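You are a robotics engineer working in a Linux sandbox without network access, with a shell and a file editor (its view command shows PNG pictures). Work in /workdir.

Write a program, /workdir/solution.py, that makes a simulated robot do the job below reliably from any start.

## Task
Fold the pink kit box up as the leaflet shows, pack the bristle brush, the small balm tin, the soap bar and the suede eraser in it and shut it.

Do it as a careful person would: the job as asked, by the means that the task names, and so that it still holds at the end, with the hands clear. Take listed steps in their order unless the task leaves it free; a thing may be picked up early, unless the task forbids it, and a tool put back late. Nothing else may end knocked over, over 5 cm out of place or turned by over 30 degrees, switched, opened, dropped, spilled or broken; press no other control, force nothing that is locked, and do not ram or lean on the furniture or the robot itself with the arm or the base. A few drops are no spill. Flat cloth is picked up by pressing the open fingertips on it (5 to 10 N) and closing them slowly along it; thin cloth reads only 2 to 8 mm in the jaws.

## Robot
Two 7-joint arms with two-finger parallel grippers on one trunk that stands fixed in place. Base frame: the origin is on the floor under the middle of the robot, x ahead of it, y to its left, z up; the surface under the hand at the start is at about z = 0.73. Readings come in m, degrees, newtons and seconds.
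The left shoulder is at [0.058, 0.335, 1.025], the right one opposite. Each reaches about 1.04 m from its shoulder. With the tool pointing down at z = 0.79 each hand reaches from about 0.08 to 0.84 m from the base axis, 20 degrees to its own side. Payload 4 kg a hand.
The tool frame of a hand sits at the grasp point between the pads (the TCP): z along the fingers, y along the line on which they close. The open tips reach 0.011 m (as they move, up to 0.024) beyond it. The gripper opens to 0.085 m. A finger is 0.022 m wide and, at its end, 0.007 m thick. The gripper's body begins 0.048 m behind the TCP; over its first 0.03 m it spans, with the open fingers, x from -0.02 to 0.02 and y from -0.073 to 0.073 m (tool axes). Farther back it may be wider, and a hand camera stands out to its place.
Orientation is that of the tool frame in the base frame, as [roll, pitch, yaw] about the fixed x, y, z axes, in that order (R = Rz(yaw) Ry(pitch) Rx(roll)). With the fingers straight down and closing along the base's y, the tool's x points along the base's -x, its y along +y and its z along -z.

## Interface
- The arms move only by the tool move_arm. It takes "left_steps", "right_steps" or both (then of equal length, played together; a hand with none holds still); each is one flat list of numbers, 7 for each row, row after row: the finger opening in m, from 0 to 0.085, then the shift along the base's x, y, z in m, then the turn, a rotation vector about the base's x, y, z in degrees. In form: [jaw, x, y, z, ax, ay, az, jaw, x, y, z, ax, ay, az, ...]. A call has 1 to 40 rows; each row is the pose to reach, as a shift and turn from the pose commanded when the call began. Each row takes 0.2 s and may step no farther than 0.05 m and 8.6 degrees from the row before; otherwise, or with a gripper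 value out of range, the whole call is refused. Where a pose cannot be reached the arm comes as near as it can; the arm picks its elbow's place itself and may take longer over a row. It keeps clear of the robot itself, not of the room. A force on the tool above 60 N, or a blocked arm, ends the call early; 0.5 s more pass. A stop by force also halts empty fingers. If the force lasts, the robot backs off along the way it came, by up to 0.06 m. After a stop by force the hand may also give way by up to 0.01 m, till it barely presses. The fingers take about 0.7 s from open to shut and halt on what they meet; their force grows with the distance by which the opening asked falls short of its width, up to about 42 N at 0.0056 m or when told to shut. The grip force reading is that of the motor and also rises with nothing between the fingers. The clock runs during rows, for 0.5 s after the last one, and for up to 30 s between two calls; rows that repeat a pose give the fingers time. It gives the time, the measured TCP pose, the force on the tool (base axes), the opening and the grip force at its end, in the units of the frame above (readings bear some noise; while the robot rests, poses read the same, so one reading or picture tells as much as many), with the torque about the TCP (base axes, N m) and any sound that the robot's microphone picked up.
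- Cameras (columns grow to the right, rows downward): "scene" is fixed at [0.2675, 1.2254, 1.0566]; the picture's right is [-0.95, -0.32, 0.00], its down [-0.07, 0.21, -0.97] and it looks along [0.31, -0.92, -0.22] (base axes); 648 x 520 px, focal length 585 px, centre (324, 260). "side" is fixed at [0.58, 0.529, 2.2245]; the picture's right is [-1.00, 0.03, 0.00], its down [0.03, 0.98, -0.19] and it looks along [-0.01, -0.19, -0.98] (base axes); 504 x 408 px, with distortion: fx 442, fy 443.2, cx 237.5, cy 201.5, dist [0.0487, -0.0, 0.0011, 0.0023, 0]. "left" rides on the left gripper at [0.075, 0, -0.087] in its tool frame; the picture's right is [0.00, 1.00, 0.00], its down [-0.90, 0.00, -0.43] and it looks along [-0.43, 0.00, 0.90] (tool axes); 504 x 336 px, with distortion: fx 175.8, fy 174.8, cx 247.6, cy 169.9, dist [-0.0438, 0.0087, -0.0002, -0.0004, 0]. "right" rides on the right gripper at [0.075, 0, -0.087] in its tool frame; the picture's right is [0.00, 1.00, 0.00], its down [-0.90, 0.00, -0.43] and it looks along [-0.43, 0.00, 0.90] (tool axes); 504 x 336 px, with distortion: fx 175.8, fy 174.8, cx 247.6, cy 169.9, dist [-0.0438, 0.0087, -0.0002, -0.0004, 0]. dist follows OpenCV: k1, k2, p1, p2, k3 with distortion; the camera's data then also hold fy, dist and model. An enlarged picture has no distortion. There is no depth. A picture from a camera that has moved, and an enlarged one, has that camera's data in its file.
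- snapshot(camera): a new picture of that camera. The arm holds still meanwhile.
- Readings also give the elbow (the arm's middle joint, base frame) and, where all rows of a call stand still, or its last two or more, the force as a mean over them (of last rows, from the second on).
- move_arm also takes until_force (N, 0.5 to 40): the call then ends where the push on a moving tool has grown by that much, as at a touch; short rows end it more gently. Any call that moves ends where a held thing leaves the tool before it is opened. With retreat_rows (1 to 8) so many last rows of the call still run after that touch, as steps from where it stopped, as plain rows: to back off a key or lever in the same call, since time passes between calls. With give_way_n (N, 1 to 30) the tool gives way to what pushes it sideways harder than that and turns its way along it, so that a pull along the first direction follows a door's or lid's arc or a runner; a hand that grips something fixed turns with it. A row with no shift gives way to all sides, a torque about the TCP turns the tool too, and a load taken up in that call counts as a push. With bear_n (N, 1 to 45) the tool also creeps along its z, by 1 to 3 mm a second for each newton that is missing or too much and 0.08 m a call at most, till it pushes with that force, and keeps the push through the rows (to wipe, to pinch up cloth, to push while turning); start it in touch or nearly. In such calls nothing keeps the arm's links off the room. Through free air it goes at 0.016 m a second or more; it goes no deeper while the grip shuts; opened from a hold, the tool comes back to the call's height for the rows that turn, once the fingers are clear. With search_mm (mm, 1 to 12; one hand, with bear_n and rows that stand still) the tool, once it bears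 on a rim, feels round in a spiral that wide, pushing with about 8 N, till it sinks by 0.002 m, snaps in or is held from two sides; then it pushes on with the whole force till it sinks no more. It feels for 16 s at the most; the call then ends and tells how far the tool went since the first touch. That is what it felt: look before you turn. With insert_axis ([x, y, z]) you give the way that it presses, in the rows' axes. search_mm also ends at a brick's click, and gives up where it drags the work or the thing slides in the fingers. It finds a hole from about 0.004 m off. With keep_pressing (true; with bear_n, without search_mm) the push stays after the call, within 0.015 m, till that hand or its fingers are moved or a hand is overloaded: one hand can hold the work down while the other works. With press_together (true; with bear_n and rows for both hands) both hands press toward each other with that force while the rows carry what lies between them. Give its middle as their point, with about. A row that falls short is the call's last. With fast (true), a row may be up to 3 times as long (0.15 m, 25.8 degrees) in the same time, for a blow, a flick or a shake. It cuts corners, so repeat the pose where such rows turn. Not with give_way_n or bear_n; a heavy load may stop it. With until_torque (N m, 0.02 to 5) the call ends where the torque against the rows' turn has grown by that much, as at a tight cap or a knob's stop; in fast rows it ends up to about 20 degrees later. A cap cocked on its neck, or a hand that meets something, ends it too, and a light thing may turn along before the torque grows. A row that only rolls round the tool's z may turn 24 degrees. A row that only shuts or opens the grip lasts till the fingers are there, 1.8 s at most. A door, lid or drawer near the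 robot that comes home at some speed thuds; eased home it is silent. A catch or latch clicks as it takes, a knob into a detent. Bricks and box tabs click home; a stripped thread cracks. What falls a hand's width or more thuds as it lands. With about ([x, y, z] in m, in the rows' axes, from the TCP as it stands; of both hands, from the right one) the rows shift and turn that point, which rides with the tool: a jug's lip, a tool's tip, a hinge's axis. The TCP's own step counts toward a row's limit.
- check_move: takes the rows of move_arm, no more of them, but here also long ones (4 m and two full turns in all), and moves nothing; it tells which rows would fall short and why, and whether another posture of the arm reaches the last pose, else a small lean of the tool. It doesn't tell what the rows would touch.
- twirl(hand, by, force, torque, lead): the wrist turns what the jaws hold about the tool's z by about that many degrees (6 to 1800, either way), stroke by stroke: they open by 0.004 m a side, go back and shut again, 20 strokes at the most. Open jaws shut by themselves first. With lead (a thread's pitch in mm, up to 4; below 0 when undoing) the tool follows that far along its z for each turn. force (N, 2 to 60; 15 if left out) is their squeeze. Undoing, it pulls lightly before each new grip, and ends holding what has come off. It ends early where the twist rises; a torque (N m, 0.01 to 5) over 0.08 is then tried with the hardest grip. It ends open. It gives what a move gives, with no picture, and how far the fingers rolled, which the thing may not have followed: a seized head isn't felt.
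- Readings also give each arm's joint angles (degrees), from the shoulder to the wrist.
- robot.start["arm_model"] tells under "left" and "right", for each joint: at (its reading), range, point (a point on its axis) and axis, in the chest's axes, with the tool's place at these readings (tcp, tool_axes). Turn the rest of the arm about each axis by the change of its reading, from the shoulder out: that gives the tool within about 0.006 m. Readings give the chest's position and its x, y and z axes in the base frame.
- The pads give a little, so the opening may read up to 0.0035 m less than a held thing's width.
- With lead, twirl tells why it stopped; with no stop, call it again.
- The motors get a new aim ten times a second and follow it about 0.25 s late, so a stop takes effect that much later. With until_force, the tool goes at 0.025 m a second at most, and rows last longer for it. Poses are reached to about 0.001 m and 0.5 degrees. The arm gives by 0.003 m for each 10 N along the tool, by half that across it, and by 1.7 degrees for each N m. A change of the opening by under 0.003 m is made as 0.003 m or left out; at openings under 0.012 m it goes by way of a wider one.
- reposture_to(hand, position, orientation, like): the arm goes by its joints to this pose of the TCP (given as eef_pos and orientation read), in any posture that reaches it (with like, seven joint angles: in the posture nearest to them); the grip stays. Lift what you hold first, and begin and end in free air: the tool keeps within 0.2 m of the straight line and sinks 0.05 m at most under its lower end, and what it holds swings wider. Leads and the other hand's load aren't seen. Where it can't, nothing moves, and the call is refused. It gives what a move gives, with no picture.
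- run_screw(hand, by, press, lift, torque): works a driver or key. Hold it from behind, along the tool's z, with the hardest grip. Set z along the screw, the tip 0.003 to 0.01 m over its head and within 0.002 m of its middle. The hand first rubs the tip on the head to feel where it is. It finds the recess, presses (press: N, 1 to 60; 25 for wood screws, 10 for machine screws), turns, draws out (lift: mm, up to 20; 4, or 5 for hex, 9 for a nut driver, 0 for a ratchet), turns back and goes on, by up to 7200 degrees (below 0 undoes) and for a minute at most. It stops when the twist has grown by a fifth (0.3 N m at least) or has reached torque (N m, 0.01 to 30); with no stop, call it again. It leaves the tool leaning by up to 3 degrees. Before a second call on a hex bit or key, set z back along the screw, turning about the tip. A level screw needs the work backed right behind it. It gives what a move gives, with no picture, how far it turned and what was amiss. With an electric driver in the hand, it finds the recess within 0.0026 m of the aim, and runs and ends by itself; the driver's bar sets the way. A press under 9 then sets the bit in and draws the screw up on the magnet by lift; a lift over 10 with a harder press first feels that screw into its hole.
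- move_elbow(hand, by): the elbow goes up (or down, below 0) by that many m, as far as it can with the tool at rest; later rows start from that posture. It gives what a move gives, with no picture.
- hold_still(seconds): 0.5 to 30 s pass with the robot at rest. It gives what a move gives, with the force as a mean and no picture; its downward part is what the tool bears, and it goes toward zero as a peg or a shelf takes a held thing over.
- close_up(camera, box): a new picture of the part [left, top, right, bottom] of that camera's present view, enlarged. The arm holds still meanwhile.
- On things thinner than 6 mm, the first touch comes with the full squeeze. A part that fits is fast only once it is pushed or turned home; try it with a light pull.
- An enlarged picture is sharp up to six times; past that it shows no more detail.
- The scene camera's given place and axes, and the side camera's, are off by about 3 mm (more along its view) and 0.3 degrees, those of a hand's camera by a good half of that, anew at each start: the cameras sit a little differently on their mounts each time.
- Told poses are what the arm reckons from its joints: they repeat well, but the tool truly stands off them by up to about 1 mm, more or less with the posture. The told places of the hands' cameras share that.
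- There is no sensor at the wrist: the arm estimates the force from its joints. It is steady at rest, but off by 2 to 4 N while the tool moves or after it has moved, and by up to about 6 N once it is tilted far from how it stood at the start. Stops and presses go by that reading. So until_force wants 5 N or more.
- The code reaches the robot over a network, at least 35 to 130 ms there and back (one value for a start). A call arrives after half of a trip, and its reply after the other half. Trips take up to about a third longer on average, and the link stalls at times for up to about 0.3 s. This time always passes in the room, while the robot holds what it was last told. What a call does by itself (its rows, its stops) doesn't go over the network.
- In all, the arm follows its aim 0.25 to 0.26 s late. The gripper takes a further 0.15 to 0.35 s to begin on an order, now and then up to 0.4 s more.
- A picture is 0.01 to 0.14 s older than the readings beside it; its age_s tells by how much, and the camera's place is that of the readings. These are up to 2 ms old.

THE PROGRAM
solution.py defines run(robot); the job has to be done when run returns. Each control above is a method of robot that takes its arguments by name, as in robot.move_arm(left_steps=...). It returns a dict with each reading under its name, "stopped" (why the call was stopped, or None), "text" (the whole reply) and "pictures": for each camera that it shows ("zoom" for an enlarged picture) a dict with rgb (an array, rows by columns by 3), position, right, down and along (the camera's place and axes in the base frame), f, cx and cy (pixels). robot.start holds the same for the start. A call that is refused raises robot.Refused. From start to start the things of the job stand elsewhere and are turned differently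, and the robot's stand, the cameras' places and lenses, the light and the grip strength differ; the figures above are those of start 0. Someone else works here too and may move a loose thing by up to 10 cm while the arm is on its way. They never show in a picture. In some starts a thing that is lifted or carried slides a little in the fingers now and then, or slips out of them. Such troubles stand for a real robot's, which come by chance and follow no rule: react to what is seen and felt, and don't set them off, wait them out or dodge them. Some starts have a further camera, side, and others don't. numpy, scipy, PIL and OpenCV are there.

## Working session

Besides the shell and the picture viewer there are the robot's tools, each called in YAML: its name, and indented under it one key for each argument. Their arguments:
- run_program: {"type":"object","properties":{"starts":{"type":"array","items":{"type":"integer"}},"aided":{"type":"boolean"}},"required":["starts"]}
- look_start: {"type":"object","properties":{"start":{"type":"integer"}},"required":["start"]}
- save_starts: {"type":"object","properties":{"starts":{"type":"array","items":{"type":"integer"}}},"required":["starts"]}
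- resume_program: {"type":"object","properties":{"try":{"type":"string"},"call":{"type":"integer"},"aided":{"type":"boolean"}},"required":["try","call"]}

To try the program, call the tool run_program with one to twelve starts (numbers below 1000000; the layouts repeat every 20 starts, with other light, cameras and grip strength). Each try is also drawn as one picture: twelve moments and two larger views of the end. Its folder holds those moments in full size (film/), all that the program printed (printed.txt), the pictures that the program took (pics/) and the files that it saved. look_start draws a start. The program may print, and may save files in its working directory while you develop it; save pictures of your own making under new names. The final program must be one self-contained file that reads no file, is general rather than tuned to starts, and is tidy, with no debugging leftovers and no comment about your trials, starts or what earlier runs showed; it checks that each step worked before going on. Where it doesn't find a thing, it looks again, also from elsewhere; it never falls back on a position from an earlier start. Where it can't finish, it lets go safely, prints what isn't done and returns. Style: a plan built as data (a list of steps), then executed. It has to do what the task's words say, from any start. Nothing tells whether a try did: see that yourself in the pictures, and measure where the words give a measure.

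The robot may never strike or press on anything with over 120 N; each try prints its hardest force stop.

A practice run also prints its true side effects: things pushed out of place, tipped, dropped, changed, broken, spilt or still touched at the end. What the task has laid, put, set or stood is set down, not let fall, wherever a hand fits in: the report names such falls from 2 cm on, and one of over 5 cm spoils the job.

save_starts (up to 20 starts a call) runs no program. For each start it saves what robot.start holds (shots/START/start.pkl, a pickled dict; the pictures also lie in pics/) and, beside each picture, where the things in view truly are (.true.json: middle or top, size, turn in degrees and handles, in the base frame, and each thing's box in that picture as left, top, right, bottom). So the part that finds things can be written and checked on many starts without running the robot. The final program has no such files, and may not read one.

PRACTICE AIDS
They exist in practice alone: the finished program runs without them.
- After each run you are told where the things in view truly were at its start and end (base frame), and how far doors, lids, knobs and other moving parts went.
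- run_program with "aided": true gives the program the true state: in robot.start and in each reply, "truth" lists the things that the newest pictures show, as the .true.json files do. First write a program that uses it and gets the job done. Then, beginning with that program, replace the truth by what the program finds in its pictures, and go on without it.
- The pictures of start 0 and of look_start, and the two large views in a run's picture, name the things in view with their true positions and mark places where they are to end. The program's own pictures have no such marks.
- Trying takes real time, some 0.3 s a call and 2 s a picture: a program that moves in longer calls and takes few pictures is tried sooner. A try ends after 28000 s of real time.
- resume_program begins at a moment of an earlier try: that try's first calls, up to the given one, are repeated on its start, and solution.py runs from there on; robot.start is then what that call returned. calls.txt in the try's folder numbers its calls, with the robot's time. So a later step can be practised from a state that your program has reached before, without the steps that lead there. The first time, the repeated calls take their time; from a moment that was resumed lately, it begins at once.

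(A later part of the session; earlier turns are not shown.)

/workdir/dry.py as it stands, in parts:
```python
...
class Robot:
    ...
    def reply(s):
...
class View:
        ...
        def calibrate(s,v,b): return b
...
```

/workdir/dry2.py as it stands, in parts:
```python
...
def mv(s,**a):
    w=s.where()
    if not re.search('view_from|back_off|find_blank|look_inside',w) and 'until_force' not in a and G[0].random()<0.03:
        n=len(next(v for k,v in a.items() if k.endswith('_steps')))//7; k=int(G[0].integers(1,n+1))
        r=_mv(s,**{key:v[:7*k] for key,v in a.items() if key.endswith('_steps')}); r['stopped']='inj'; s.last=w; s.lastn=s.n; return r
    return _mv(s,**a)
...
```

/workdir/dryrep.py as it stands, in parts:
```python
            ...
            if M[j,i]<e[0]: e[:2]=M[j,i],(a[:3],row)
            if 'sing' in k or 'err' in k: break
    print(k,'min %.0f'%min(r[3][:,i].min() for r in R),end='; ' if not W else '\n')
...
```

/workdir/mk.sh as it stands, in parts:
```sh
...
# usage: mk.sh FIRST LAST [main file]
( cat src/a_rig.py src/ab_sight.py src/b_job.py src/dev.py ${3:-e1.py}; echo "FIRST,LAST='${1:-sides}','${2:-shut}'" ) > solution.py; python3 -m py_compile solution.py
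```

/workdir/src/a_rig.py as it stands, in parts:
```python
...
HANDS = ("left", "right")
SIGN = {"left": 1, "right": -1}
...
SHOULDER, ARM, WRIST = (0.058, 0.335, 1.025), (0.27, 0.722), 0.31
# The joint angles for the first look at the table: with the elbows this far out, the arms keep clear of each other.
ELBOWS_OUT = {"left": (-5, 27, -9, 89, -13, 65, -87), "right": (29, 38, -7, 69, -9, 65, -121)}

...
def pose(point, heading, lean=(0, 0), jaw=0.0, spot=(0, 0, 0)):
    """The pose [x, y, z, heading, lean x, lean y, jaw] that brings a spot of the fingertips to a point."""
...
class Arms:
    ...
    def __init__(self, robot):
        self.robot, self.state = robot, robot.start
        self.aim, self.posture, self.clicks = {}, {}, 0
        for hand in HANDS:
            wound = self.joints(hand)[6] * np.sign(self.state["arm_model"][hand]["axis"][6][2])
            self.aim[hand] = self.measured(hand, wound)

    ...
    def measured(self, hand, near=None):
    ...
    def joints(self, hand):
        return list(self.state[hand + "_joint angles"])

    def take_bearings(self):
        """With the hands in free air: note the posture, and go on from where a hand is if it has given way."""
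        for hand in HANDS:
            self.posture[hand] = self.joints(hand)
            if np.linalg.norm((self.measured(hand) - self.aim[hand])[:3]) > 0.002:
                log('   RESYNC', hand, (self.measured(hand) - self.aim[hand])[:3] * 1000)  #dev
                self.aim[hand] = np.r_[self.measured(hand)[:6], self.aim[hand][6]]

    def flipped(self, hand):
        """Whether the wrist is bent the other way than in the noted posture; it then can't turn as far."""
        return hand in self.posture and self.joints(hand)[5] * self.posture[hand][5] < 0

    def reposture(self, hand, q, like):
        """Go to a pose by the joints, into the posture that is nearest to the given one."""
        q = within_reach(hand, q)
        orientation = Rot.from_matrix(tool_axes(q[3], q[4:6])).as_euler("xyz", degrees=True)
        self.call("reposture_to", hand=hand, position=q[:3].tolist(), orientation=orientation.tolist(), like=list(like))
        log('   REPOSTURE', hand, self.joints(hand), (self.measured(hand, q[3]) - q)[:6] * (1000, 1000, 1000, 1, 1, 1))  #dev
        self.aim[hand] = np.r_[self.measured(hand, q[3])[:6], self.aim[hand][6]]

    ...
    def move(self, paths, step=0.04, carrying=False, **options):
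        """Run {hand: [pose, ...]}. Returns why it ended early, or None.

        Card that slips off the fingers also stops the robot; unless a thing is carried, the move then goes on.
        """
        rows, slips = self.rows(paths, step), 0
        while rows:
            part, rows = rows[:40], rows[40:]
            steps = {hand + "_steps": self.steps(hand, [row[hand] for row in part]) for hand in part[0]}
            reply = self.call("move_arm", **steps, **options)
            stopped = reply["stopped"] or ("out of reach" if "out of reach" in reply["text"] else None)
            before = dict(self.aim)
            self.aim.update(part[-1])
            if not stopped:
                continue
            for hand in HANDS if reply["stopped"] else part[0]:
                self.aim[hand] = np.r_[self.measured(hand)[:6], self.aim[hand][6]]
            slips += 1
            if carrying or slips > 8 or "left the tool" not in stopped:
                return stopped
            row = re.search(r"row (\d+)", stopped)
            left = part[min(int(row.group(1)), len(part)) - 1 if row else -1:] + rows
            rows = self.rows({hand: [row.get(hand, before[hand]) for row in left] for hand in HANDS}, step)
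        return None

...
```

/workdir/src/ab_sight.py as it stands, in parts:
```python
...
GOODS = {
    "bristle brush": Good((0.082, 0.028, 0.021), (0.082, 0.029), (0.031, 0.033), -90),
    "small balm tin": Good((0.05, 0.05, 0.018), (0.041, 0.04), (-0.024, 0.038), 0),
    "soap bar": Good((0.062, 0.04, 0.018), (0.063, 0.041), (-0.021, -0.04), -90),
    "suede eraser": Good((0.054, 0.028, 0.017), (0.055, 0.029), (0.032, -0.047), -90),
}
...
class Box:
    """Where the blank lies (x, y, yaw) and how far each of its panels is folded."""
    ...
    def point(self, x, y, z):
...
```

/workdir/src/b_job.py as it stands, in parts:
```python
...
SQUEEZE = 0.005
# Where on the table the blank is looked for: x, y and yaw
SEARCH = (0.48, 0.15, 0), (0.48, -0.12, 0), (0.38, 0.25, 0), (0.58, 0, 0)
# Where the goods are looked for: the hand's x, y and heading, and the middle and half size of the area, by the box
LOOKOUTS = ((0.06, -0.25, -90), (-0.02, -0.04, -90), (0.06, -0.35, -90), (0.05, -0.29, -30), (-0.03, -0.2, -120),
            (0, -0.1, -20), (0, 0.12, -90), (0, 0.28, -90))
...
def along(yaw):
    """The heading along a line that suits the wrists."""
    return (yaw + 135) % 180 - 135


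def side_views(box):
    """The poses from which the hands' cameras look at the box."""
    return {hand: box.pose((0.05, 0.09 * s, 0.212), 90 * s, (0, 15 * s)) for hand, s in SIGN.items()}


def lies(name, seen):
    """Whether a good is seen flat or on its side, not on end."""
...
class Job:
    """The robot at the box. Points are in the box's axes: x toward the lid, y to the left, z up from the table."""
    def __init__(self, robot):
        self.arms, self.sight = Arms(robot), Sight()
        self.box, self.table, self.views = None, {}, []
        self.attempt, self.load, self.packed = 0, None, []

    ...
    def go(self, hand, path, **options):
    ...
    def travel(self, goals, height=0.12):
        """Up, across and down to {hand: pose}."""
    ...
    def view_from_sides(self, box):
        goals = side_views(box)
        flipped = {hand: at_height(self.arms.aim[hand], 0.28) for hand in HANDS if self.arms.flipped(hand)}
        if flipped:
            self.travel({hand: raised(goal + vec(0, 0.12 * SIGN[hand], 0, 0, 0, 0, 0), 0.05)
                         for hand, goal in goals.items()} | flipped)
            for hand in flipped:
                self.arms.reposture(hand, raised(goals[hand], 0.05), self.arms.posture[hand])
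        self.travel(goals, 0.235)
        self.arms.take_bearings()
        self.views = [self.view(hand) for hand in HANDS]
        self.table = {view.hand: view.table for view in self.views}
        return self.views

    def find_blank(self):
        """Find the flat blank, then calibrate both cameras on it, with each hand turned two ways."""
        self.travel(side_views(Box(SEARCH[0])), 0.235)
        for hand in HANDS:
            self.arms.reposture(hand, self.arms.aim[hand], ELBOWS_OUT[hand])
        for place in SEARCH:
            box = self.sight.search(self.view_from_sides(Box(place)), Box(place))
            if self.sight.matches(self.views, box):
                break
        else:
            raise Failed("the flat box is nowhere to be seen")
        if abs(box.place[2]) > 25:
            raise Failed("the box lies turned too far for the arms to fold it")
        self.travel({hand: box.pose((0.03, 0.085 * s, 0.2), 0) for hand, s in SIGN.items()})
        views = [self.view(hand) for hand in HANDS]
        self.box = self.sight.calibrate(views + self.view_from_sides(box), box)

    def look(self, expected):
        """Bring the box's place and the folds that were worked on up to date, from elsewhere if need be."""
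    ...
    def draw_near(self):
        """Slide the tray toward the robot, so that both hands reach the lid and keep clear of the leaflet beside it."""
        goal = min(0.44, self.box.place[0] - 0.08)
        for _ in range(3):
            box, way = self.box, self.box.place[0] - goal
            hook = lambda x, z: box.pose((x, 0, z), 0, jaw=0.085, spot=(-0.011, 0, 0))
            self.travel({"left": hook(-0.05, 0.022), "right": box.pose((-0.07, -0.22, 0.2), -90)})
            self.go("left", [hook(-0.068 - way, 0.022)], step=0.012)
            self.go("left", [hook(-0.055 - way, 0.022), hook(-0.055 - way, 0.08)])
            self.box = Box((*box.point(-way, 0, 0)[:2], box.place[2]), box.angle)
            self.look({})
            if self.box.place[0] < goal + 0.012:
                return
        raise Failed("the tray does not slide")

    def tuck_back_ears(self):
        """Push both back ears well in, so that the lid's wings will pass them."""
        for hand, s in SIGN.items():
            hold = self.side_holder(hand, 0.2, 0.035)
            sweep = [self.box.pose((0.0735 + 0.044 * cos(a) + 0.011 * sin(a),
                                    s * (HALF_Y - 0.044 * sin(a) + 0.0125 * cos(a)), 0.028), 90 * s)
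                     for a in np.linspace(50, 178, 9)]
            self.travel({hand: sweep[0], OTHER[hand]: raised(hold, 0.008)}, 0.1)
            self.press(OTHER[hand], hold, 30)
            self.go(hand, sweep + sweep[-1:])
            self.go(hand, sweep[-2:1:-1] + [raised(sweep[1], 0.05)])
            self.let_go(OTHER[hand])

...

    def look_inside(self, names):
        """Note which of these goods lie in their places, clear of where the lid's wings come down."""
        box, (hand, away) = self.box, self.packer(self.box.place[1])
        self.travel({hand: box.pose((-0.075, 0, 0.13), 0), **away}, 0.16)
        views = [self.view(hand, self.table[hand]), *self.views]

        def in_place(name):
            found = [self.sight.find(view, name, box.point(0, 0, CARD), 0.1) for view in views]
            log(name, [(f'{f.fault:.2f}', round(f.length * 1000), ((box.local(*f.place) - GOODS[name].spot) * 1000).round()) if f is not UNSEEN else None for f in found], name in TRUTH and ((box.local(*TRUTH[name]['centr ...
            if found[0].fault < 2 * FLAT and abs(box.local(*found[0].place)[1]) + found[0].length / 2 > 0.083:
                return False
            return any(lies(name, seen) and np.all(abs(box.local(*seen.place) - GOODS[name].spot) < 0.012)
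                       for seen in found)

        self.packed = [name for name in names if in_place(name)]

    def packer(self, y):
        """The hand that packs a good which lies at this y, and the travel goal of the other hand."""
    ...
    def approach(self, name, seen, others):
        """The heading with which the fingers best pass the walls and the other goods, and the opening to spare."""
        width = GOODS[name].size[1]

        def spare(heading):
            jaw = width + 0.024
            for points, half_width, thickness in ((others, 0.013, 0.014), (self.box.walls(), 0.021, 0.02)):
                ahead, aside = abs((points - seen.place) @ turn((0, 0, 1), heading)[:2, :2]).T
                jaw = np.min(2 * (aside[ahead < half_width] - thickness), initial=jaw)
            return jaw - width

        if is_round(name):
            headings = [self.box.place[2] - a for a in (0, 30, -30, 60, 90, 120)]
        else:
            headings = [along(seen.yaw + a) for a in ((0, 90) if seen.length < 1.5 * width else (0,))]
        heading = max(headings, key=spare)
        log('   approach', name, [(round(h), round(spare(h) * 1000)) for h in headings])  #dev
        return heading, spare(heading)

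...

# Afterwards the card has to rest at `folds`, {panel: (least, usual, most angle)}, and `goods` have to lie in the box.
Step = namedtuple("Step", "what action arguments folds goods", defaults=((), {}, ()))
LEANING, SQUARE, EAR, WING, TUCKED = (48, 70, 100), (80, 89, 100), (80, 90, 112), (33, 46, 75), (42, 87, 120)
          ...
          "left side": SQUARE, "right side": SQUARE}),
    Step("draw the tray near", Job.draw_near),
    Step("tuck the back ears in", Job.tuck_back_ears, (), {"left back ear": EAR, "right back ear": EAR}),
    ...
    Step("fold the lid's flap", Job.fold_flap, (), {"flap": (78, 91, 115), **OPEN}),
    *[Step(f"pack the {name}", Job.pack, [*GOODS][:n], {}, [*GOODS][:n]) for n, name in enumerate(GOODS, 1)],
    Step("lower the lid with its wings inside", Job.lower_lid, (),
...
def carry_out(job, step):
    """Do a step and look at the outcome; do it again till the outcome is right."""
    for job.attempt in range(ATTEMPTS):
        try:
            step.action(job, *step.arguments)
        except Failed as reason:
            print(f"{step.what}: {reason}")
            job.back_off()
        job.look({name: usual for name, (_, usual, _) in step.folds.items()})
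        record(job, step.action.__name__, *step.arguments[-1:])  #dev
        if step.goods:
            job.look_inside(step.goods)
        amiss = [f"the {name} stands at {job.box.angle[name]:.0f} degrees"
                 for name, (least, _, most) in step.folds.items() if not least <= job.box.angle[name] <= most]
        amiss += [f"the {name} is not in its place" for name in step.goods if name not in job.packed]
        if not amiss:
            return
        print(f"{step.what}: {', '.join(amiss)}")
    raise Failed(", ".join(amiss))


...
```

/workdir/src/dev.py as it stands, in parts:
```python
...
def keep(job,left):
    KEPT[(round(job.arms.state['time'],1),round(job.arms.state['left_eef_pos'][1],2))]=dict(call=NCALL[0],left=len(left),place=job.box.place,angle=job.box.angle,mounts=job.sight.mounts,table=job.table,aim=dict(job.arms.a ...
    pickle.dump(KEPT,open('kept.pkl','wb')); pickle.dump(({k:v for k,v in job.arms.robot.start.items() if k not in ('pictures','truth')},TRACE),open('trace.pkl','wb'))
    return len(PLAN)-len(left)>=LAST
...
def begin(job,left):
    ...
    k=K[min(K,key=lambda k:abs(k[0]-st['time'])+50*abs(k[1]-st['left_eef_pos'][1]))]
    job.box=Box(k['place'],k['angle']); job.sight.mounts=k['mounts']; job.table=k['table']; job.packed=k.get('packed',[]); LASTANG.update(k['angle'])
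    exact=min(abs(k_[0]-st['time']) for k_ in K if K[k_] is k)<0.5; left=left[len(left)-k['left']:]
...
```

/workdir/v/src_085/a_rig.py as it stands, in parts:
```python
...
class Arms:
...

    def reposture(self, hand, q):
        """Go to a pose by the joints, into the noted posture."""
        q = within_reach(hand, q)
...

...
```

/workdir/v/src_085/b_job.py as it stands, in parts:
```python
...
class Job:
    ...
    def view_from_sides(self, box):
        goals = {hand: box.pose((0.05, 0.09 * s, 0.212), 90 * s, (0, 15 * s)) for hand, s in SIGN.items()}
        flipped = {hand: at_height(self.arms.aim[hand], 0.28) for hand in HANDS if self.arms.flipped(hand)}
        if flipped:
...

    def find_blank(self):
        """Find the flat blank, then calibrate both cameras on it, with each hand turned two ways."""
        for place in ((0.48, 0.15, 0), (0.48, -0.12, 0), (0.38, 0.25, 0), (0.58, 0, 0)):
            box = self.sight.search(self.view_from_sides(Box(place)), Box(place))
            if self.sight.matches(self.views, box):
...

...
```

```bash
cd /workdir && python3 - <<'E'
def sub(s,old,new):
    assert old in s, old
    return s.replace(old,new)
p='src/a_rig.py'; s=open(p).read()
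s=sub(s,"# The joint angles for the first look at the table: with the elbows this far out, the arms keep clear of each other.\nELBOWS_OUT","# The joint angles for a look at the box: with the elbows this far out, the arms keep clear of each other.\nPOSTURE")
s=sub(s,"        self.aim, self.posture, self.clicks = {}, {}, 0","        self.aim, self.clicks = {}, 0")
s=sub(s,'''        """With the hands in free air: note the posture, and go on from where a hand is if it has given way."""
        for hand in HANDS:
            self.posture[hand] = self.joints(hand)
            if np''','''        """Over the box: bring back an elbow that has strayed, and go on from where a hand is if it has given way."""
        for hand in HANDS:
            if abs(self.joints(hand)[2] - POSTURE[hand][2]) > 16:
                self.reposture(hand, self.aim[hand])
            elif np''')
s=sub(s,'''        """Whether the wrist is bent the other way than in the noted posture; it then can't turn as far."""
        return hand in self.posture and self.joints(hand)[5] * self.posture[hand][5] < 0''','''        """Whether the wrist is bent the other way than in the usual posture; it then can't turn as far."""
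        return self.joints(hand)[5] * POSTURE[hand][5] < 0''')
s=sub(s,'''    def reposture(self, hand, q, like):
        """Go to a pose by the joints, into the posture that is nearest to the given one."""''','''    def reposture(self, hand, q):
        """Go to a pose by the joints, into the usual posture."""''')
s=sub(s,'''orientation=orientation.tolist(), like=list(like))''','''orientation=orientation.tolist(),
                  like=list(POSTURE[hand]))''')
s=sub(s,'''        return list(self.state[hand + "_joint angles"])''','''        return self.state[hand + "_joint angles"]''')
open(p,'w').write(s)
p='src/b_job.py'; s=open(p).read()
s=sub(s,", self.arms.posture[hand])",")")
s=sub(s,'''        goals = side_views(box)
''','''        goals = {hand: box.pose((0.05, 0.09 * s, 0.212), 90 * s, (0, 15 * s)) for hand, s in SIGN.items()}
''')
s=sub(s,'''def side_views(box):
    """The poses from which the hands' cameras look at the box."""
    return {hand: box.pose((0.05, 0.09 * s, 0.212), 90 * s, (0, 15 * s)) for hand, s in SIGN.items()}


''','')
s=sub(s,'''        self.travel(side_views(Box(SEARCH[0])), 0.235)
        for hand in HANDS:
            self.arms.reposture(hand, self.arms.aim[hand], ELBOWS_OUT[hand])
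        for place in SEARCH:
''','''        for place in ((0.48, 0.15, 0), (0.48, -0.12, 0), (0.38, 0.25, 0), (0.58, 0, 0)):
''')
s=sub(s,'''# Where on the table the blank is looked for: x, y and yaw
SEARCH = (0.48, 0.15, 0), (0.48, -0.12, 0), (0.38, 0.25, 0), (0.58, 0, 0)
''','')
# draw_near with its own check
s=sub(s,"        self.box, self.table, self.views = None, {}, []","        self.box, self.berth, self.table, self.views = None, None, {}, []")
s=sub(s,'''        self.box = self.sight.calibrate(views + self.view_from_sides(box), box)
''','''        self.box = self.sight.calibrate(views + self.view_from_sides(box), box)
        self.berth = min(0.44, self.box.place[0] - 0.078)
''')
old=s[s.index('        goal = min(0.44, self.box.place[0] - 0.08)'):s.index('    def tuck_back_ears')]
s=sub(s,old,'''        box, way = self.box, max(0, self.box.place[0] - self.berth)
        hook = lambda x, z: box.pose((x, 0, z), 0, jaw=0.085, spot=(-0.011, 0, 0))
        self.travel({"left": hook(-0.05, 0.022), "right": box.pose((-0.07, -0.22, 0.2), -90)})
        self.go("left", [hook(-0.068 - way, 0.022)], step=0.012)
        self.go("left", [hook(-0.055 - way, 0.022), hook(-0.055 - way, 0.08)])
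        self.box = Box((*box.point(-way, 0, 0)[:2], box.place[2]), box.angle)

    def check_near(self):
        return ["the tray is still too far off"] if self.box.place[0] > self.berth + 0.012 else []

''')
s=sub(s,'''    def look_inside(self, names):
        """Note which of these goods lie in their places, clear of where the lid's wings come down."""''','''    def check_goods(self, *names):
        """See which of these goods lie in their places, clear of where the lid's wings come down."""''')
s=sub(s,'''        self.packed = [name for name in names if in_place(name)]
''','''        self.packed = [name for name in names if in_place(name)]
        return [f"the {name} is not in its place" for name in names if name not in self.packed]
''')
s=sub(s,'''# Afterwards the card has to rest at `folds`, {panel: (least, usual, most angle)}, and `goods` have to lie in the box.
Step = namedtuple("Step", "what action arguments folds goods", defaults=((), {}, ()))''','''# Afterwards the card has to rest at `folds`, {panel: (least, usual, most angle)}; `check` tells what else is amiss.
Step = namedtuple("Step", "what action arguments folds check", defaults=((), {}, None))''')
s=sub(s,'''Job.draw_near),''','''Job.draw_near, check=Job.check_near),''')
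s=sub(s,'''Job.pack, [*GOODS][:n], {}, [*GOODS][:n])''','''Job.pack, [*GOODS][:n], check=Job.check_goods)''')
s=sub(s,'''        if step.goods:
            job.look_inside(step.goods)
''','')
s=sub(s,'''        amiss += [f"the {name} is not in its place" for name in step.goods if name not in job.packed]
''','''        if step.check:
            amiss += step.check(job, *step.arguments)
''')
open(p,'w').write(s)
p='src/dev.py'; s=open(p).read()
s=sub(s,"packed=list(job.packed))","packed=list(job.packed),berth=job.berth)")
s=sub(s,"job.packed=k.get('packed',[]);","job.packed=k.get('packed',[]); job.berth=k.get('berth',min(.44,k['place'][0]-.078));")
open(p,'w').write(s)
E
sed -i 's/look_inside/check_goods/' dry2.py; sed -i "s/if 'sing' in k or 'err' in k: break/if 'sing' in k or 'err' in k or k[1:] in ('j7','j6'): break/" dryrep.py
export OMP_NUM_THREADS=1; time python3 dry2.py 180 4 0 && python3 dryrep.py
```

```text
Counter({'The box is folded, packed and shut.': 180, 'draw the tray near: the tray is still to': 17, 'pack the soap bar: the soap bar is not i': 9, 'pack the small balm tin: the small balm ': 9, 'pack the bristle brush: the bristle brus': 9, 'pack the suede eraser: the suede eraser ': 9})
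fore-fore min 129
    129 lock_front/view_from_sides:610 after stand_sides:743 ((7, 6, 2), '0') 3
    130 lock_front/back_off:594 after stand_sides:743 ((7, 6, 2), '11') 3
    132 lock_front/stand_sides:744 ((9, 8, 15), '0') 14
    132 lock_front/stand_sides:743 ((9, 8, 15), '8') 14
fore-wrist min 129
    129 lock_front/view_from_sides:610 after stand_sides:743 ((7, 6, 2), '0') 3
    130 lock_front/back_off:594 after stand_sides:743 ((7, 6, 2), '11') 3
    132 lock_front/stand_sides:744 ((9, 8, 15), '0') 14
    132 lock_front/stand_sides:743 ((9, 8, 15), '8') 14
wrist-fore min 139; wrist-wrist min 119
    119 raise_back/view_from_sides:610 after raise_back:868 ((6, 269, 1), '0') 2
grip-grip min 82
    82 raise_back/view_from_sides:610 after raise_back:868 ((6, 269, 1), '0') 2
    93 raise_back/back_off:594 after raise_back:868 ((6, 269, 1), '11') 1
up-fore min 179; fore-up min 266; lj1 min 106; lj2 min 47; lj3 min 101; lj4 min 4; lj5 min 113; lj6 min 19; lj7 min 14; lj6sing min 12; lj2sing min -1; lerr min -0; ltrunk min 283; lelbz min 1109; rj1 min 95; rj2 min 43; rj3 min 51; rj4 min 6; rj5 min 84; rj6 min 0
    5 shut_lid/view_from_sides:610 after hold_front:1072 ((8, 229, 18), '22') 1
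    11 lock_front/view_from_sides:610 after press_home:806 ((15, 1, 6), '23') 1
rj7 min 0
    4 pack-s/sightings:931 ((2, 6, 5), '11') 26
    5 pack-b/sightings:931 ((15, 2, 8), '11') 8
    6 lock_front/view_from_sides:610 after stand_sides:740 ((9, 10, 12), '6') 1
    7 shut_lid/view_from_sides:610 after hold_front:1072 ((8, 229, 18), '14') 1
    10 lock_front/view_from_sides:610 after press_home:806 ((15, 1, 6), '20') 1
rj6sing min -11
    -1 raise_back/raise_back:858 ((14, 15, 18), '9') 87
    -1 raise_back/raise_back:858 after lift_edge:661 ((14, 226, 9), '9') 7
    -0 raise_back/raise_back:858 after lift_edge:676 ((1, 112, 269), '9') 9
    -0 raise_back/raise_back:858 after lift_edge:670 ((14, 209, 18), '9') 4
    0 raise_back/raise_back:858 after let_go:582 ((15, 0, 13), '9') 1
    0 raise_back/raise_back:858 after lift_edge:663 ((8, 229, 18), '10') 3
    1 raise_back/raise_back:858 after lift_edge:680 ((8, 5, 18), '10') 3
    1 raise_back/raise_back:858 after lift_edge:662 ((12, 15, 1), '9') 4
rj2sing min 2; rerr min -3035
    -37 lock_front/view_from_sides:610 after press_home:806 ((15, 1, 6), '22') 1
    -13 lock_front/view_from_sides:610 after stand_sides:740 ((9, 10, 12), '7') 1
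    -5 shut_lid/view_from_sides:610 after hold_front:1072 ((8, 229, 18), '16') 1
rtrunk min 128; relbz min 1082; 
real	3m53.698s
user	7m39.485s
sys	0m1.296s
```

```bash
cd /workdir && python3 - <<'E'
def sub(s,old,new):
    assert old in s, old
    return s.replace(old,new)
p='src/a_rig.py'; s=open(p).read()
s=sub(s,'''            for hand in HANDS if reply["stopped"] else part[0]:
                self.aim[hand] = np.r_[self.measured(hand)[:6], self.aim[hand][6]]''','''            for hand in HANDS if reply["stopped"] else part[0]:
                halfway = (before[hand][3] + self.aim[hand][3]) / 2
                self.aim[hand] = np.r_[self.measured(hand, halfway)[:6], self.aim[hand][6]]''')
open(p,'w').write(s)
p='src/b_job.py'; s=open(p).read()
s=sub(s,"(-0.03, -0.2, -120)","(-0.03, -0.2, -105)")
s=sub(s,"return (yaw + 135) % 180 - 135","return (yaw + 120) % 180 - 120")
s=sub(s,"for a in (0, 30, -30, 60, 90, 120)]","for a in (0, 30, -30, 60, 90, -60)]")
open(p,'w').write(s)
E
export OMP_NUM_THREADS=1; time python3 dry2.py 240 4 0 && python3 dryrep.py | grep -v "raise_back:85"
```

```text
Counter({'The box is folded, packed and shut.': 240, 'draw the tray near: the tray is still to': 23, 'pack the bristle brush: the bristle brus': 17, 'pack the small balm tin: the small balm ': 15, 'pack the suede eraser: the suede eraser ': 13, 'pack the soap bar: the soap bar is not i': 12})
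fore-fore min 129
    129 lock_front/view_from_sides:611 after stand_sides:744 ((7, 6, 2), '0') 3
    130 lock_front/back_off:595 after stand_sides:744 ((7, 6, 2), '11') 3
    132 lock_front/stand_sides:745 ((9, 52, 112), '0') 19
    132 lock_front/stand_sides:744 ((9, 52, 112), '8') 19
fore-wrist min 129
    129 lock_front/view_from_sides:611 after stand_sides:744 ((7, 6, 2), '0') 3
    130 lock_front/back_off:595 after stand_sides:744 ((7, 6, 2), '11') 3
    132 lock_front/stand_sides:745 ((9, 52, 112), '0') 19
    132 lock_front/stand_sides:744 ((9, 52, 112), '8') 19
wrist-fore min 139; wrist-wrist min 119
    119 raise_back/view_from_sides:611 after raise_back:869 ((9, 2, 19), '0') 3
grip-grip min 82
    82 raise_back/view_from_sides:611 after raise_back:869 ((9, 2, 19), '0') 3
    93 raise_back/back_off:595 after raise_back:869 ((9, 2, 19), '11') 2
up-fore min 179; fore-up min 266; lj1 min 106; lj2 min 47; lj3 min 100; lj4 min 4; lj5 min 113; lj6 min 19; lj7 min 14; lj6sing min 12; lj2sing min -1; lerr min -0; ltrunk min 283; lelbz min 1109; rj1 min 101; rj2 min 49; rj3 min 80; rj4 min 4; rj5 min 95; rj6 min 21; rj7 min 17; rj6sing min -11
rj2sing min 2; rerr min -0; rtrunk min 147; relbz min 1121; 
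real	4m56.813s
user	9m42.844s
sys	0m1.655s
```

```bash
cd /workdir && export OMP_NUM_THREADS=1 && python3 dry.py 96 7 1 && python3 dryrep.py | grep -v "raise_back:8"; ./mk.py final && awk 'length>120' solution.py; wc -l solution.py; cp solution.py v/solution_094.py
```

```text
Counter({'The box is folded, packed and shut.': 96})
fore-fore min 131
    131 lock_front/stand_sides:745 ((9, 249, 16), '0') 10
    131 lock_front/stand_sides:744 ((9, 249, 16), '8') 10
fore-wrist min 131
    131 lock_front/stand_sides:745 ((9, 249, 16), '0') 10
    131 lock_front/stand_sides:744 ((9, 249, 16), '8') 10
wrist-fore min 143; wrist-wrist min 137; grip-grip min 102; up-fore min 160
    160 lower_lid/lower_lid:1082 ((9, 249, 16), '15') 1
fore-up min 256; lj1 min 105; lj2 min 46; lj3 min 101; lj4 min 4; lj5 min 113; lj6 min 19; lj7 min 14; lj6sing min 11; lj2sing min 3; lerr min -0; ltrunk min 293; lelbz min 1101; rj1 min 102; rj2 min 48; rj3 min 78; rj4 min 4
    4 pack-s/grip:996 ((14, 13, 11), '7') 1
rj5 min 95; rj6 min 21; rj7 min 20; rj6sing min -12
rj2sing min 3; rerr min -0; rtrunk min 148; relbz min 1110; 
1169 solution.py
```

run_program:
  starts: [230,231,232,233,234,235,236,237,238,239,246,289]

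```text
start 230: the program ran to its end; ended at 703 s after 368 calls; force stops 0; side effects: none; picture: runs/094_start230/film.png
truly, at the start (base frame, m): pink kit box middle [0.466, 0.164, 0.731], turned -91.0 degrees; bristle brush middle [0.505, -0.16, 0.749], turned -90.0 degrees; pink kit box inside top [0.467, 0.164, 0.733], turned -91.0 degrees; small balm tin middle [0.43, -0.095, 0.748], turned -90.0 degrees; soap bar middle [0.425, -0.188, 0.748], turned -86.0 degrees; suede eraser middle [0.352, -0.13, 0.747], turned -95.0 degrees; pink kit box back wall middle [0.567, 0.161, 0.731], turned to -0.0 degrees (shut 90.0, open 0.0); pink kit box left back ear middle [0.569, 0.277, 0.731], turned to 0.0 degrees (shut 90.0, open 0.0); pink kit box left side middle [0.468, 0.28, 0.731], turned to 0.0 degrees (shut 90.0, open 0.0); pink kit box right back ear middle [0.563, 0.045, 0.731], turned to 0.0 degrees (shut 90.0, open 0.0); pink kit box right side middle [0.463, 0.047, 0.731], turned to 0.0 degrees (shut 90.0, open 0.0); pink kit box lid middle [0.663, 0.159, 0.731], turned to 0.0 degrees (shut 90.0, open 0.0); pink kit box front wall middle [0.364, 0.166, 0.731], turned to -0.0 degrees (shut 90.0, open 0.0); pink kit box left lid wing middle [0.669, 0.264, 0.731], turned to 0.0 degrees (shut 90.0, open 0.0); pink kit box wall top middle [0.337, 0.167, 0.731], turned to -0.0 degrees (shut 90.0, open 0.0); pink kit box left front ear middle [0.366, 0.282, 0.731], turned to -0.0 degrees (shut 90.0, open 0.0)
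truly, at the end (base frame, m): pink kit box middle [0.387, 0.162, 0.731], turned -92.0 degrees; bristle brush middle [0.419, 0.194, 0.747], turned -92.0 degrees; pink kit box inside top [0.388, 0.162, 0.733], turned -92.0 degrees; small balm tin middle [0.364, 0.199, 0.742], turned -91.0 degrees; soap bar middle [0.364, 0.122, 0.742], turned -92.0 degrees; suede eraser middle [0.417, 0.114, 0.741], turned -92.0 degrees; pink kit box right back ear middle [0.457, 0.095, 0.756], turned to 89.6 degrees (shut 90.0, open 0.0); pink kit box right lid wing middle [0.386, 0.074, 0.758], turned to 87.8 degrees (shut 90.0, open 0.0); pink kit box left lid wing middle [0.393, 0.249, 0.758], turned to 87.8 degrees (shut 90.0, open 0.0); pink kit box left back ear middle [0.463, 0.223, 0.756], turned to 89.6 degrees (shut 90.0, open 0.0); pink kit box left side middle [0.39, 0.253, 0.756], turned to 89.5 degrees (shut 90.0, open 0.0); pink kit box right side middle [0.383, 0.07, 0.756], turned to 89.5 degrees (shut 90.0, open 0.0); pink kit box lid middle [0.392, 0.162, 0.777], turned to 92.7 degrees (shut 90.0, open 0.0); pink kit box back wall middle [0.463, 0.159, 0.756], turned to 89.9 degrees (shut 90.0, open 0.0); pink kit box wall top middle [0.313, 0.165, 0.781], turned to 86.8 degrees (shut 90.0, open 0.0); pink kit box left front ear middle [0.316, 0.227, 0.756], turned to 89.6 degrees (shut 90.0, open 0.0)
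truly, parts that move: pink kit box back wall turns from 90 (shut) to 0 (open) degrees: -0 at the start, -2 to 90.6 on the way, 89.9 at the end; pink kit box left back ear turns from 90 (shut) to 0 (open) degrees: 0 at the start, -4.5 to 172 on the way, 89.6 at the end; pink kit box left side turns from 90 (shut) to 0 (open) degrees: 0 at the start, 0 to 137.1 on the way, 89.5 at the end; pink kit box right back ear turns from 90 (shut) to 0 (open) degrees: 0 at the start, -3.9 to 172 on the way, 89.6 at the end; pink kit box right side turns from 90 (shut) to 0 (open) degrees: 0 at the start, 0 to 136.8 on the way, 89.5 at the end; pink kit box lid turns from 90 (shut) to 0 (open) degrees: 0 at the start, 0 to 92.7 on the way, 92.7 at the end; pink kit box front wall turns from 90 (shut) to 0 (open) degrees: -0 at the start, -0.1 to 90.7 on the way, 89.4 at the end; pink kit box left lid wing turns from 90 (shut) to 0 (open) degrees: 0 at the start, 0 to 95.7 on the way, 87.8 at the end
pack the bristle brush: stopped in row 10 (right hand): the held thing left the tool; the commanded pose is now the measured one
The box is folded, packed and shut.

start 231: the program ran to its end; ended at 631 s after 338 calls; force stops 0; side effects: none; picture: runs/094_start231/film.png
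truly, at the start (base frame, m): pink kit box middle [0.435, 0.155, 0.731], turned -90.0 degrees; bristle brush middle [0.505, -0.16, 0.749], turned -90.0 degrees; pink kit box inside top [0.437, 0.155, 0.733], turned -90.0 degrees; small balm tin middle [0.43, -0.095, 0.748], turned -90.0 degrees; soap bar middle [0.425, -0.188, 0.748], turned -86.0 degrees; suede eraser middle [0.352, -0.13, 0.747], turned -95.0 degrees; pink kit box back wall middle [0.537, 0.155, 0.731], turned to -0.0 degrees (shut 90.0, open 0.0); goods board middle [0.43, -0.14, 0.734], turned -90.0 degrees; pink kit box right back ear middle [0.536, 0.039, 0.731], turned to 0.0 degrees (shut 90.0, open 0.0); pink kit box lid middle [0.633, 0.155, 0.731], turned to 0.0 degrees (shut 90.0, open 0.0); pink kit box left back ear middle [0.536, 0.271, 0.731], turned to 0.0 degrees (shut 90.0, open 0.0); pink kit box right side middle [0.435, 0.039, 0.731], turned to 0.0 degrees (shut 90.0, open 0.0); pink kit box right lid wing middle [0.636, 0.05, 0.731], turned to 0.0 degrees (shut 90.0, open 0.0); pink kit box left side middle [0.435, 0.271, 0.731], turned to 0.0 degrees (shut 90.0, open 0.0); pink kit box left lid wing middle [0.636, 0.261, 0.731], turned to 0.0 degrees (shut 90.0, open 0.0); pink kit box front wall middle [0.334, 0.155, 0.731], turned to -0.0 degrees (shut 90.0, open 0.0)
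truly, at the end (base frame, m): pink kit box middle [0.353, 0.156, 0.731], turned -90.0 degrees; bristle brush middle [0.383, 0.19, 0.743], turned -90.0 degrees; pink kit box inside top [0.354, 0.156, 0.733], turned -90.0 degrees; small balm tin middle [0.329, 0.194, 0.742], turned -91.0 degrees; soap bar middle [0.331, 0.119, 0.742], turned -91.0 degrees; suede eraser middle [0.384, 0.11, 0.741], turned -90.0 degrees; pink kit box right lid wing middle [0.355, 0.068, 0.758], turned to 87.8 degrees (shut 90.0, open 0.0); pink kit box right back ear middle [0.425, 0.091, 0.756], turned to 89.7 degrees (shut 90.0, open 0.0); pink kit box left lid wing middle [0.356, 0.243, 0.758], turned to 87.8 degrees (shut 90.0, open 0.0); pink kit box left back ear middle [0.427, 0.219, 0.756], turned to 89.7 degrees (shut 90.0, open 0.0); pink kit box right side middle [0.352, 0.064, 0.756], turned to 89.5 degrees (shut 90.0, open 0.0); pink kit box lid middle [0.358, 0.156, 0.777], turned to 92.6 degrees (shut 90.0, open 0.0); pink kit box left side middle [0.353, 0.247, 0.756], turned to 89.5 degrees (shut 90.0, open 0.0); pink kit box back wall middle [0.429, 0.155, 0.756], turned to 90.0 degrees (shut 90.0, open 0.0); pink kit box wall top middle [0.279, 0.156, 0.781], turned to 86.8 degrees (shut 90.0, open 0.0); pink kit box right front ear middle [0.279, 0.094, 0.756], turned to 89.6 degrees (shut 90.0, open 0.0)
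truly, parts that move: pink kit box back wall turns from 90 (shut) to 0 (open) degrees: -0 at the start, -2 to 90.6 on the way, 90 at the end; pink kit box right back ear turns from 90 (shut) to 0 (open) degrees: 0 at the start, -3.9 to 172 on the way, 89.7 at the end; pink kit box lid turns from 90 (shut) to 0 (open) degrees: 0 at the start, 0 to 92.6 on the way, 92.6 at the end; pink kit box left back ear turns from 90 (shut) to 0 (open) degrees: 0 at the start, -4.3 to 172 on the way, 89.7 at the end; pink kit box right side turns from 90 (shut) to 0 (open) degrees: 0 at the start, 0 to 136.7 on the way, 89.5 at the end; pink kit box right lid wing turns from 90 (shut) to 0 (open) degrees: 0 at the start, 0 to 95 on the way, 87.8 at the end; pink kit box left side turns from 90 (shut) to 0 (open) degrees: 0 at the start, 0 to 137 on the way, 89.5 at the end; pink kit box left lid wing turns from 90 (shut) to 0 (open) degrees: 0 at the start, 0 to 95.3 on the way, 87.8 at the end
The box is folded, packed and shut.

start 232: the program ran to its end; ended at 631 s after 338 calls; force stops 0; side effects: none; picture: runs/094_start232/film.png
truly, at the start (base frame, m): pink kit box middle [0.498, 0.112, 0.731], turned -93.0 degrees; bristle brush middle [0.555, -0.21, 0.749], turned -90.0 degrees; pink kit box inside top [0.499, 0.112, 0.733], turned -93.0 degrees; small balm tin middle [0.48, -0.145, 0.748], turned -90.0 degrees; soap bar middle [0.475, -0.238, 0.748], turned -86.0 degrees; suede eraser middle [0.402, -0.18, 0.747], turned -95.0 degrees; goods board middle [0.48, -0.19, 0.734], turned -90.0 degrees; pink kit box front wall middle [0.397, 0.117, 0.731], turned to -0.0 degrees (shut 90.0, open 0.0); pink kit box wall top middle [0.369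, 0.119, 0.731], turned to -0.0 degrees (shut 90.0, open 0.0); pink kit box inner wall middle [0.341, 0.12, 0.731], turned to 0.0 degrees (shut 90.0, open 0.0); pink kit box right side middle [0.492, -0.004, 0.731], turned to 0.0 degrees (shut 90.0, open 0.0); pink kit box right front ear middle [0.389, 0.001, 0.731], turned to -0.0 degrees (shut 90.0, open 0.0); pink kit box left side middle [0.504, 0.228, 0.731], turned to 0.0 degrees (shut 90.0, open 0.0); pink kit box left front ear middle [0.402, 0.233, 0.731], turned to -0.0 degrees (shut 90.0, open 0.0); pink kit box back wall middle [0.599, 0.106, 0.731], turned to -0.0 degrees (shut 90.0, open 0.0); pink kit box right back ear middle [0.592, -0.009, 0.731], turned to 0.0 degrees (shut 90.0, open 0.0)
truly, at the end (base frame, m): pink kit box middle [0.416, 0.116, 0.731], turned -94.0 degrees; bristle brush middle [0.448, 0.149, 0.743], turned -94.0 degrees; pink kit box inside top [0.418, 0.116, 0.733], turned -94.0 degrees; small balm tin middle [0.393, 0.154, 0.742], turned -90.0 degrees; soap bar middle [0.392, 0.077, 0.742], turned -93.0 degrees; suede eraser middle [0.444, 0.069, 0.741], turned -93.0 degrees; pink kit box left lid wing middle [0.424, 0.204, 0.758], turned to 87.8 degrees (shut 90.0, open 0.0); pink kit box right lid wing middle [0.413, 0.029, 0.758], turned to 87.8 degrees (shut 90.0, open 0.0); pink kit box left back ear middle [0.492, 0.176, 0.756], turned to 91.2 degrees (shut 90.0, open 0.0); pink kit box left side middle [0.422, 0.208, 0.756], turned to 89.5 degrees (shut 90.0, open 0.0); pink kit box right side middle [0.41, 0.025, 0.756], turned to 89.5 degrees (shut 90.0, open 0.0); pink kit box lid middle [0.421, 0.116, 0.777], turned to 92.4 degrees (shut 90.0, open 0.0); pink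 kit box back wall middle [0.492, 0.112, 0.756], turned to 90.2 degrees (shut 90.0, open 0.0); pink kit box wall top middle [0.343, 0.121, 0.781], turned to 86.4 degrees (shut 90.0, open 0.0); pink kit box left front ear middle [0.347, 0.183, 0.756], turned to 89.6 degrees (shut 90.0, open 0.0); pink kit box inner wall middle [0.346, 0.121, 0.757], turned to 92.7 degrees (shut 90.0, open 0.0)
truly, parts that move: pink kit box front wall turns from 90 (shut) to 0 (open) degrees: -0 at the start, -0.1 to 90.7 on the way, 89.4 at the end; pink kit box wall top turns from 90 (shut) to 0 (open) degrees: -0 at the start, -0 to 87.9 on the way, 86.4 at the end; pink kit box inner wall turns from 90 (shut) to 0 (open) degrees: 0 at the start, 0 to 134.5 on the way, 92.7 at the end; pink kit box right side turns from 90 (shut) to 0 (open) degrees: 0 at the start, 0 to 137.4 on the way, 89.5 at the end; pink kit box right front ear turns from 90 (shut) to 0 (open) degrees: -0 at the start, -5 to 172 on the way, 89.6 at the end; pink kit box left side turns from 90 (shut) to 0 (open) degrees: 0 at the start, 0 to 136.5 on the way, 89.5 at the end; pink kit box left front ear turns from 90 (shut) to 0 (open) degrees: -0 at the start, -3.6 to 171.9 on the way, 89.6 at the end; pink kit box back wall turns from 90 (shut) to 0 (open) degrees: -0 at the start, -2.1 to 90.6 on the way, 90.2 at the end
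The box is folded, packed and shut.

start 233: the program ran to its end; ended at 684 s after 374 calls; force stops 0; side effects: none; picture: runs/094_start233/film.png
truly, at the start (base frame, m): pink kit box middle [0.452, 0.161, 0.731], turned -92.0 degrees; bristle brush middle [0.505, -0.16, 0.749], turned -90.0 degrees; pink kit box inside top [0.454, 0.161, 0.733], turned -92.0 degrees; small balm tin middle [0.43, -0.095, 0.748], turned -90.0 degrees; soap bar middle [0.425, -0.188, 0.748], turned -86.0 degrees; suede eraser middle [0.352, -0.13, 0.747], turned -95.0 degrees; pink kit box back wall middle [0.553, 0.159, 0.731], turned to -0.0 degrees (shut 90.0, open 0.0); pink kit box left back ear middle [0.556, 0.274, 0.731], turned to 0.0 degrees (shut 90.0, open 0.0); pink kit box left side middle [0.455, 0.277, 0.731], turned to 0.0 degrees (shut 90.0, open 0.0); goods board middle [0.43, -0.14, 0.734], turned -90.0 degrees; pink kit box lid middle [0.649, 0.156, 0.731], turned to 0.0 degrees (shut 90.0, open 0.0); pink kit box right back ear middle [0.55, 0.043, 0.731], turned to 0.0 degrees (shut 90.0, open 0.0); pink kit box right side middle [0.449, 0.045, 0.731], turned to 0.0 degrees (shut 90.0, open 0.0); pink kit box front wall middle [0.351, 0.164, 0.731], turned to -0.0 degrees (shut 90.0, open 0.0); pink kit box left lid wing middle [0.655, 0.261, 0.731], turned to 0.0 degrees (shut 90.0, open 0.0); pink kit box right lid wing middle [0.65, 0.05, 0.731], turned to 0.0 degrees (shut 90.0, open 0.0)
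truly, at the end (base frame, m): pink kit box middle [0.368, 0.164, 0.731], turned -90.0 degrees; bristle brush middle [0.4, 0.197, 0.743], turned -90.0 degrees; pink kit box inside top [0.37, 0.164, 0.733], turned -90.0 degrees; small balm tin middle [0.346, 0.2, 0.742], turned -90.0 degrees; soap bar middle [0.346, 0.123, 0.742], turned -91.0 degrees; suede eraser middle [0.401, 0.117, 0.741], turned -90.0 degrees; pink kit box right back ear middle [0.442, 0.099, 0.756], turned to 89.8 degrees (shut 90.0, open 0.0); pink kit box right lid wing middle [0.371, 0.076, 0.758], turned to 87.8 degrees (shut 90.0, open 0.0); pink kit box left lid wing middle [0.371, 0.252, 0.758], turned to 87.8 degrees (shut 90.0, open 0.0); pink kit box left back ear middle [0.442, 0.228, 0.756], turned to 89.8 degrees (shut 90.0, open 0.0); pink kit box right side middle [0.368, 0.072, 0.756], turned to 89.5 degrees (shut 90.0, open 0.0); pink kit box left side middle [0.369, 0.256, 0.756], turned to 89.5 degrees (shut 90.0, open 0.0); pink kit box lid middle [0.373, 0.164, 0.777], turned to 92.3 degrees (shut 90.0, open 0.0); pink kit box back wall middle [0.445, 0.164, 0.756], turned to 90.3 degrees (shut 90.0, open 0.0); pink kit box wall top middle [0.295, 0.164, 0.781], turned to 86.0 degrees (shut 90.0, open 0.0); pink kit box right front ear middle [0.295, 0.101, 0.756], turned to 89.6 degrees (shut 90.0, open 0.0)
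truly, parts that move: pink kit box back wall turns from 90 (shut) to 0 (open) degrees: -0 at the start, -2.1 to 90.6 on the way, 90.3 at the end; pink kit box left back ear turns from 90 (shut) to 0 (open) degrees: 0 at the start, -5.4 to 172 on the way, 89.8 at the end; pink kit box left side turns from 90 (shut) to 0 (open) degrees: 0 at the start, 0 to 137.7 on the way, 89.5 at the end; pink kit box lid turns from 90 (shut) to 0 (open) degrees: 0 at the start, 0 to 92.3 on the way, 92.3 at the end; pink kit box right back ear turns from 90 (shut) to 0 (open) degrees: 0 at the start, -4.6 to 172 on the way, 89.8 at the end; pink kit box right side turns from 90 (shut) to 0 (open) degrees: 0 at the start, 0 to 137.2 on the way, 89.5 at the end; pink kit box front wall turns from 90 (shut) to 0 (open) degrees: -0 at the start, -0.1 to 90.7 on the way, 89.4 at the end; pink kit box left lid wing turns from 90 (shut) to 0 (open) degrees: 0 at the start, 0 to 94 on the way, 87.8 at the end
pack the suede eraser: the suede eraser is not in its place
The box is folded, packed and shut.

start 234: the program ran to its end; ended at 12 s after 3 calls; force stops 0; side effects: none; picture: runs/094_start234/film.png
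truly, at the start (base frame, m): pink kit box middle [0.458, 0.115, 0.731], turned -85.0 degrees; bristle brush middle [0.505, -0.21, 0.749], turned -90.0 degrees; pink kit box inside top [0.459, 0.116, 0.733], turned -85.0 degrees; small balm tin middle [0.43, -0.145, 0.748], turned -90.0 degrees; soap bar middle [0.425, -0.238, 0.748], turned -86.0 degrees; suede eraser middle [0.352, -0.18, 0.747], turned -95.0 degrees; pink kit box back wall middle [0.559, 0.124, 0.731], turned to -0.0 degrees (shut 90.0, open 0.0); pink kit box right back ear middle [0.568, 0.008, 0.731], turned to 0.0 degrees (shut 90.0, open 0.0); pink kit box right side middle [0.467, 0.0, 0.731], turned to 0.0 degrees (shut 90.0, open 0.0); pink kit box lid middle [0.654, 0.132, 0.731], turned to 0.0 degrees (shut 90.0, open 0.0); pink kit box right lid wing middle [0.666, 0.027, 0.731], turned to 0.0 degrees (shut 90.0, open 0.0); goods board middle [0.43, -0.19, 0.734], turned -90.0 degrees; pink kit box left back ear middle [0.548, 0.239, 0.731], turned to 0.0 degrees (shut 90.0, open 0.0); pink kit box left side middle [0.448, 0.231, 0.731], turned to 0.0 degrees (shut 90.0, open 0.0); pink kit box front wall middle [0.357, 0.107, 0.731], turned to -0.0 degrees (shut 90.0, open 0.0); pink kit box right front ear middle [0.365, -0.009, 0.731], turned to -0.0 degrees (shut 90.0, open 0.0)
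truly, at the end (base frame, m): pink kit box middle [0.458, 0.115, 0.731], turned -85.0 degrees; bristle brush middle [0.505, -0.21, 0.749], turned -90.0 degrees; pink kit box inside top [0.459, 0.116, 0.733], turned -85.0 degrees; small balm tin middle [0.43, -0.145, 0.748], turned -90.0 degrees; soap bar middle [0.425, -0.238, 0.748], turned -86.0 degrees; suede eraser middle [0.352, -0.18, 0.747], turned -95.0 degrees; pink kit box left back ear middle [0.548, 0.239, 0.731], turned to 0.0 degrees (shut 90.0, open 0.0); pink kit box right back ear middle [0.568, 0.008, 0.731], turned to 0.0 degrees (shut 90.0, open 0.0); pink kit box right side middle [0.467, 0.0, 0.731], turned to 0.0 degrees (shut 90.0, open 0.0); pink kit box left side middle [0.448, 0.231, 0.731], turned to 0.0 degrees (shut 90.0, open 0.0); pink kit box back wall middle [0.559, 0.124, 0.731], turned to -0.0 degrees (shut 90.0, open 0.0); pink kit box left lid wing middle [0.649, 0.237, 0.731], turned to 0.0 degrees (shut 90.0, open 0.0); pink kit box right lid wing middle [0.666, 0.027, 0.731], turned to 0.0 degrees (shut 90.0, open 0.0); pink kit box lid middle [0.654, 0.132, 0.731], turned to 0.0 degrees (shut 90.0, open 0.0); pink kit box right front ear middle [0.365, -0.009, 0.731], turned to -0.0 degrees (shut 90.0, open 0.0); pink kit box left front ear middle [0.346, 0.223, 0.731], turned to -0.0 degrees (shut 90.0, open 0.0)
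truly, parts that move: pink kit box back wall turns from 90 (shut) to 0 (open) degrees: -0 at the start, -0 to -0 on the way, -0 at the end; pink kit box right back ear turns from 90 (shut) to 0 (open) degrees: 0 at the start, 0 to 0 on the way, 0 at the end; pink kit box right side turns from 90 (shut) to 0 (open) degrees: 0 at the start, 0 to 0 on the way, 0 at the end; pink kit box lid turns from 90 (shut) to 0 (open) degrees: 0 at the start, 0 to 0 on the way, 0 at the end; pink kit box right lid wing turns from 90 (shut) to 0 (open) degrees: 0 at the start, 0 to 0 on the way, 0 at the end; pink kit box left back ear turns from 90 (shut) to 0 (open) degrees: 0 at the start, 0 to 0 on the way, 0 at the end; pink kit box left side turns from 90 (shut) to 0 (open) degrees: 0 at the start, 0 to 0 on the way, 0 at the end; pink kit box front wall turns from 90 (shut) to 0 (open) degrees: -0 at the start, -0 to -0 on the way, -0 at the end
Stopped: out of reach. Not done: raise the right side; raise the left side; fold the right ears in; fold the left ears in; lift the front wall; roll the front wall over the ears and lock it; draw the tray near; tuck the back ears in; lift the lid's far edge; raise the back wall; fold the lid's right wing; fold the lid's left wing; fold the lid's flap; pack the bristle brush; pack the small balm tin; pack the soap bar; pack the suede eraser; lower the lid with its wings inside; shut the lid with its flap tucked in; press the front wall home.

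start 235: the program ran to its end; ended at 680 s after 353 calls; force stops 0; side effects: none; picture: runs/094_start235/film.png
truly, at the start (base frame, m): pink kit box middle [0.439, 0.159, 0.731], turned -92.0 degrees; bristle brush middle [0.505, -0.16, 0.749], turned -90.0 degrees; pink kit box inside top [0.441, 0.159, 0.733], turned -92.0 degrees; small balm tin middle [0.43, -0.095, 0.748], turned -90.0 degrees; soap bar middle [0.425, -0.188, 0.748], turned -86.0 degrees; suede eraser middle [0.352, -0.13, 0.747], turned -95.0 degrees; goods board middle [0.43, -0.14, 0.734], turned -90.0 degrees; pink kit box front wall middle [0.338, 0.163, 0.731], turned to -0.0 degrees (shut 90.0, open 0.0); pink kit box left side middle [0.443, 0.275, 0.731], turned to 0.0 degrees (shut 90.0, open 0.0); pink kit box wall top middle [0.31, 0.163, 0.731], turned to -0.0 degrees (shut 90.0, open 0.0); pink kit box left front ear middle [0.34, 0.279, 0.731], turned to -0.0 degrees (shut 90.0, open 0.0); pink kit box back wall middle [0.54, 0.156, 0.731], turned to -0.0 degrees (shut 90.0, open 0.0); pink kit box inner wall middle [0.282, 0.164, 0.731], turned to 0.0 degrees (shut 90.0, open 0.0); pink kit box right side middle [0.435, 0.043, 0.731], turned to 0.0 degrees (shut 90.0, open 0.0); pink kit box left back ear middle [0.543, 0.272, 0.731], turned to 0.0 degrees (shut 90.0, open 0.0); pink kit box right front ear middle [0.333, 0.047, 0.731], turned to -0.0 degrees (shut 90.0, open 0.0)
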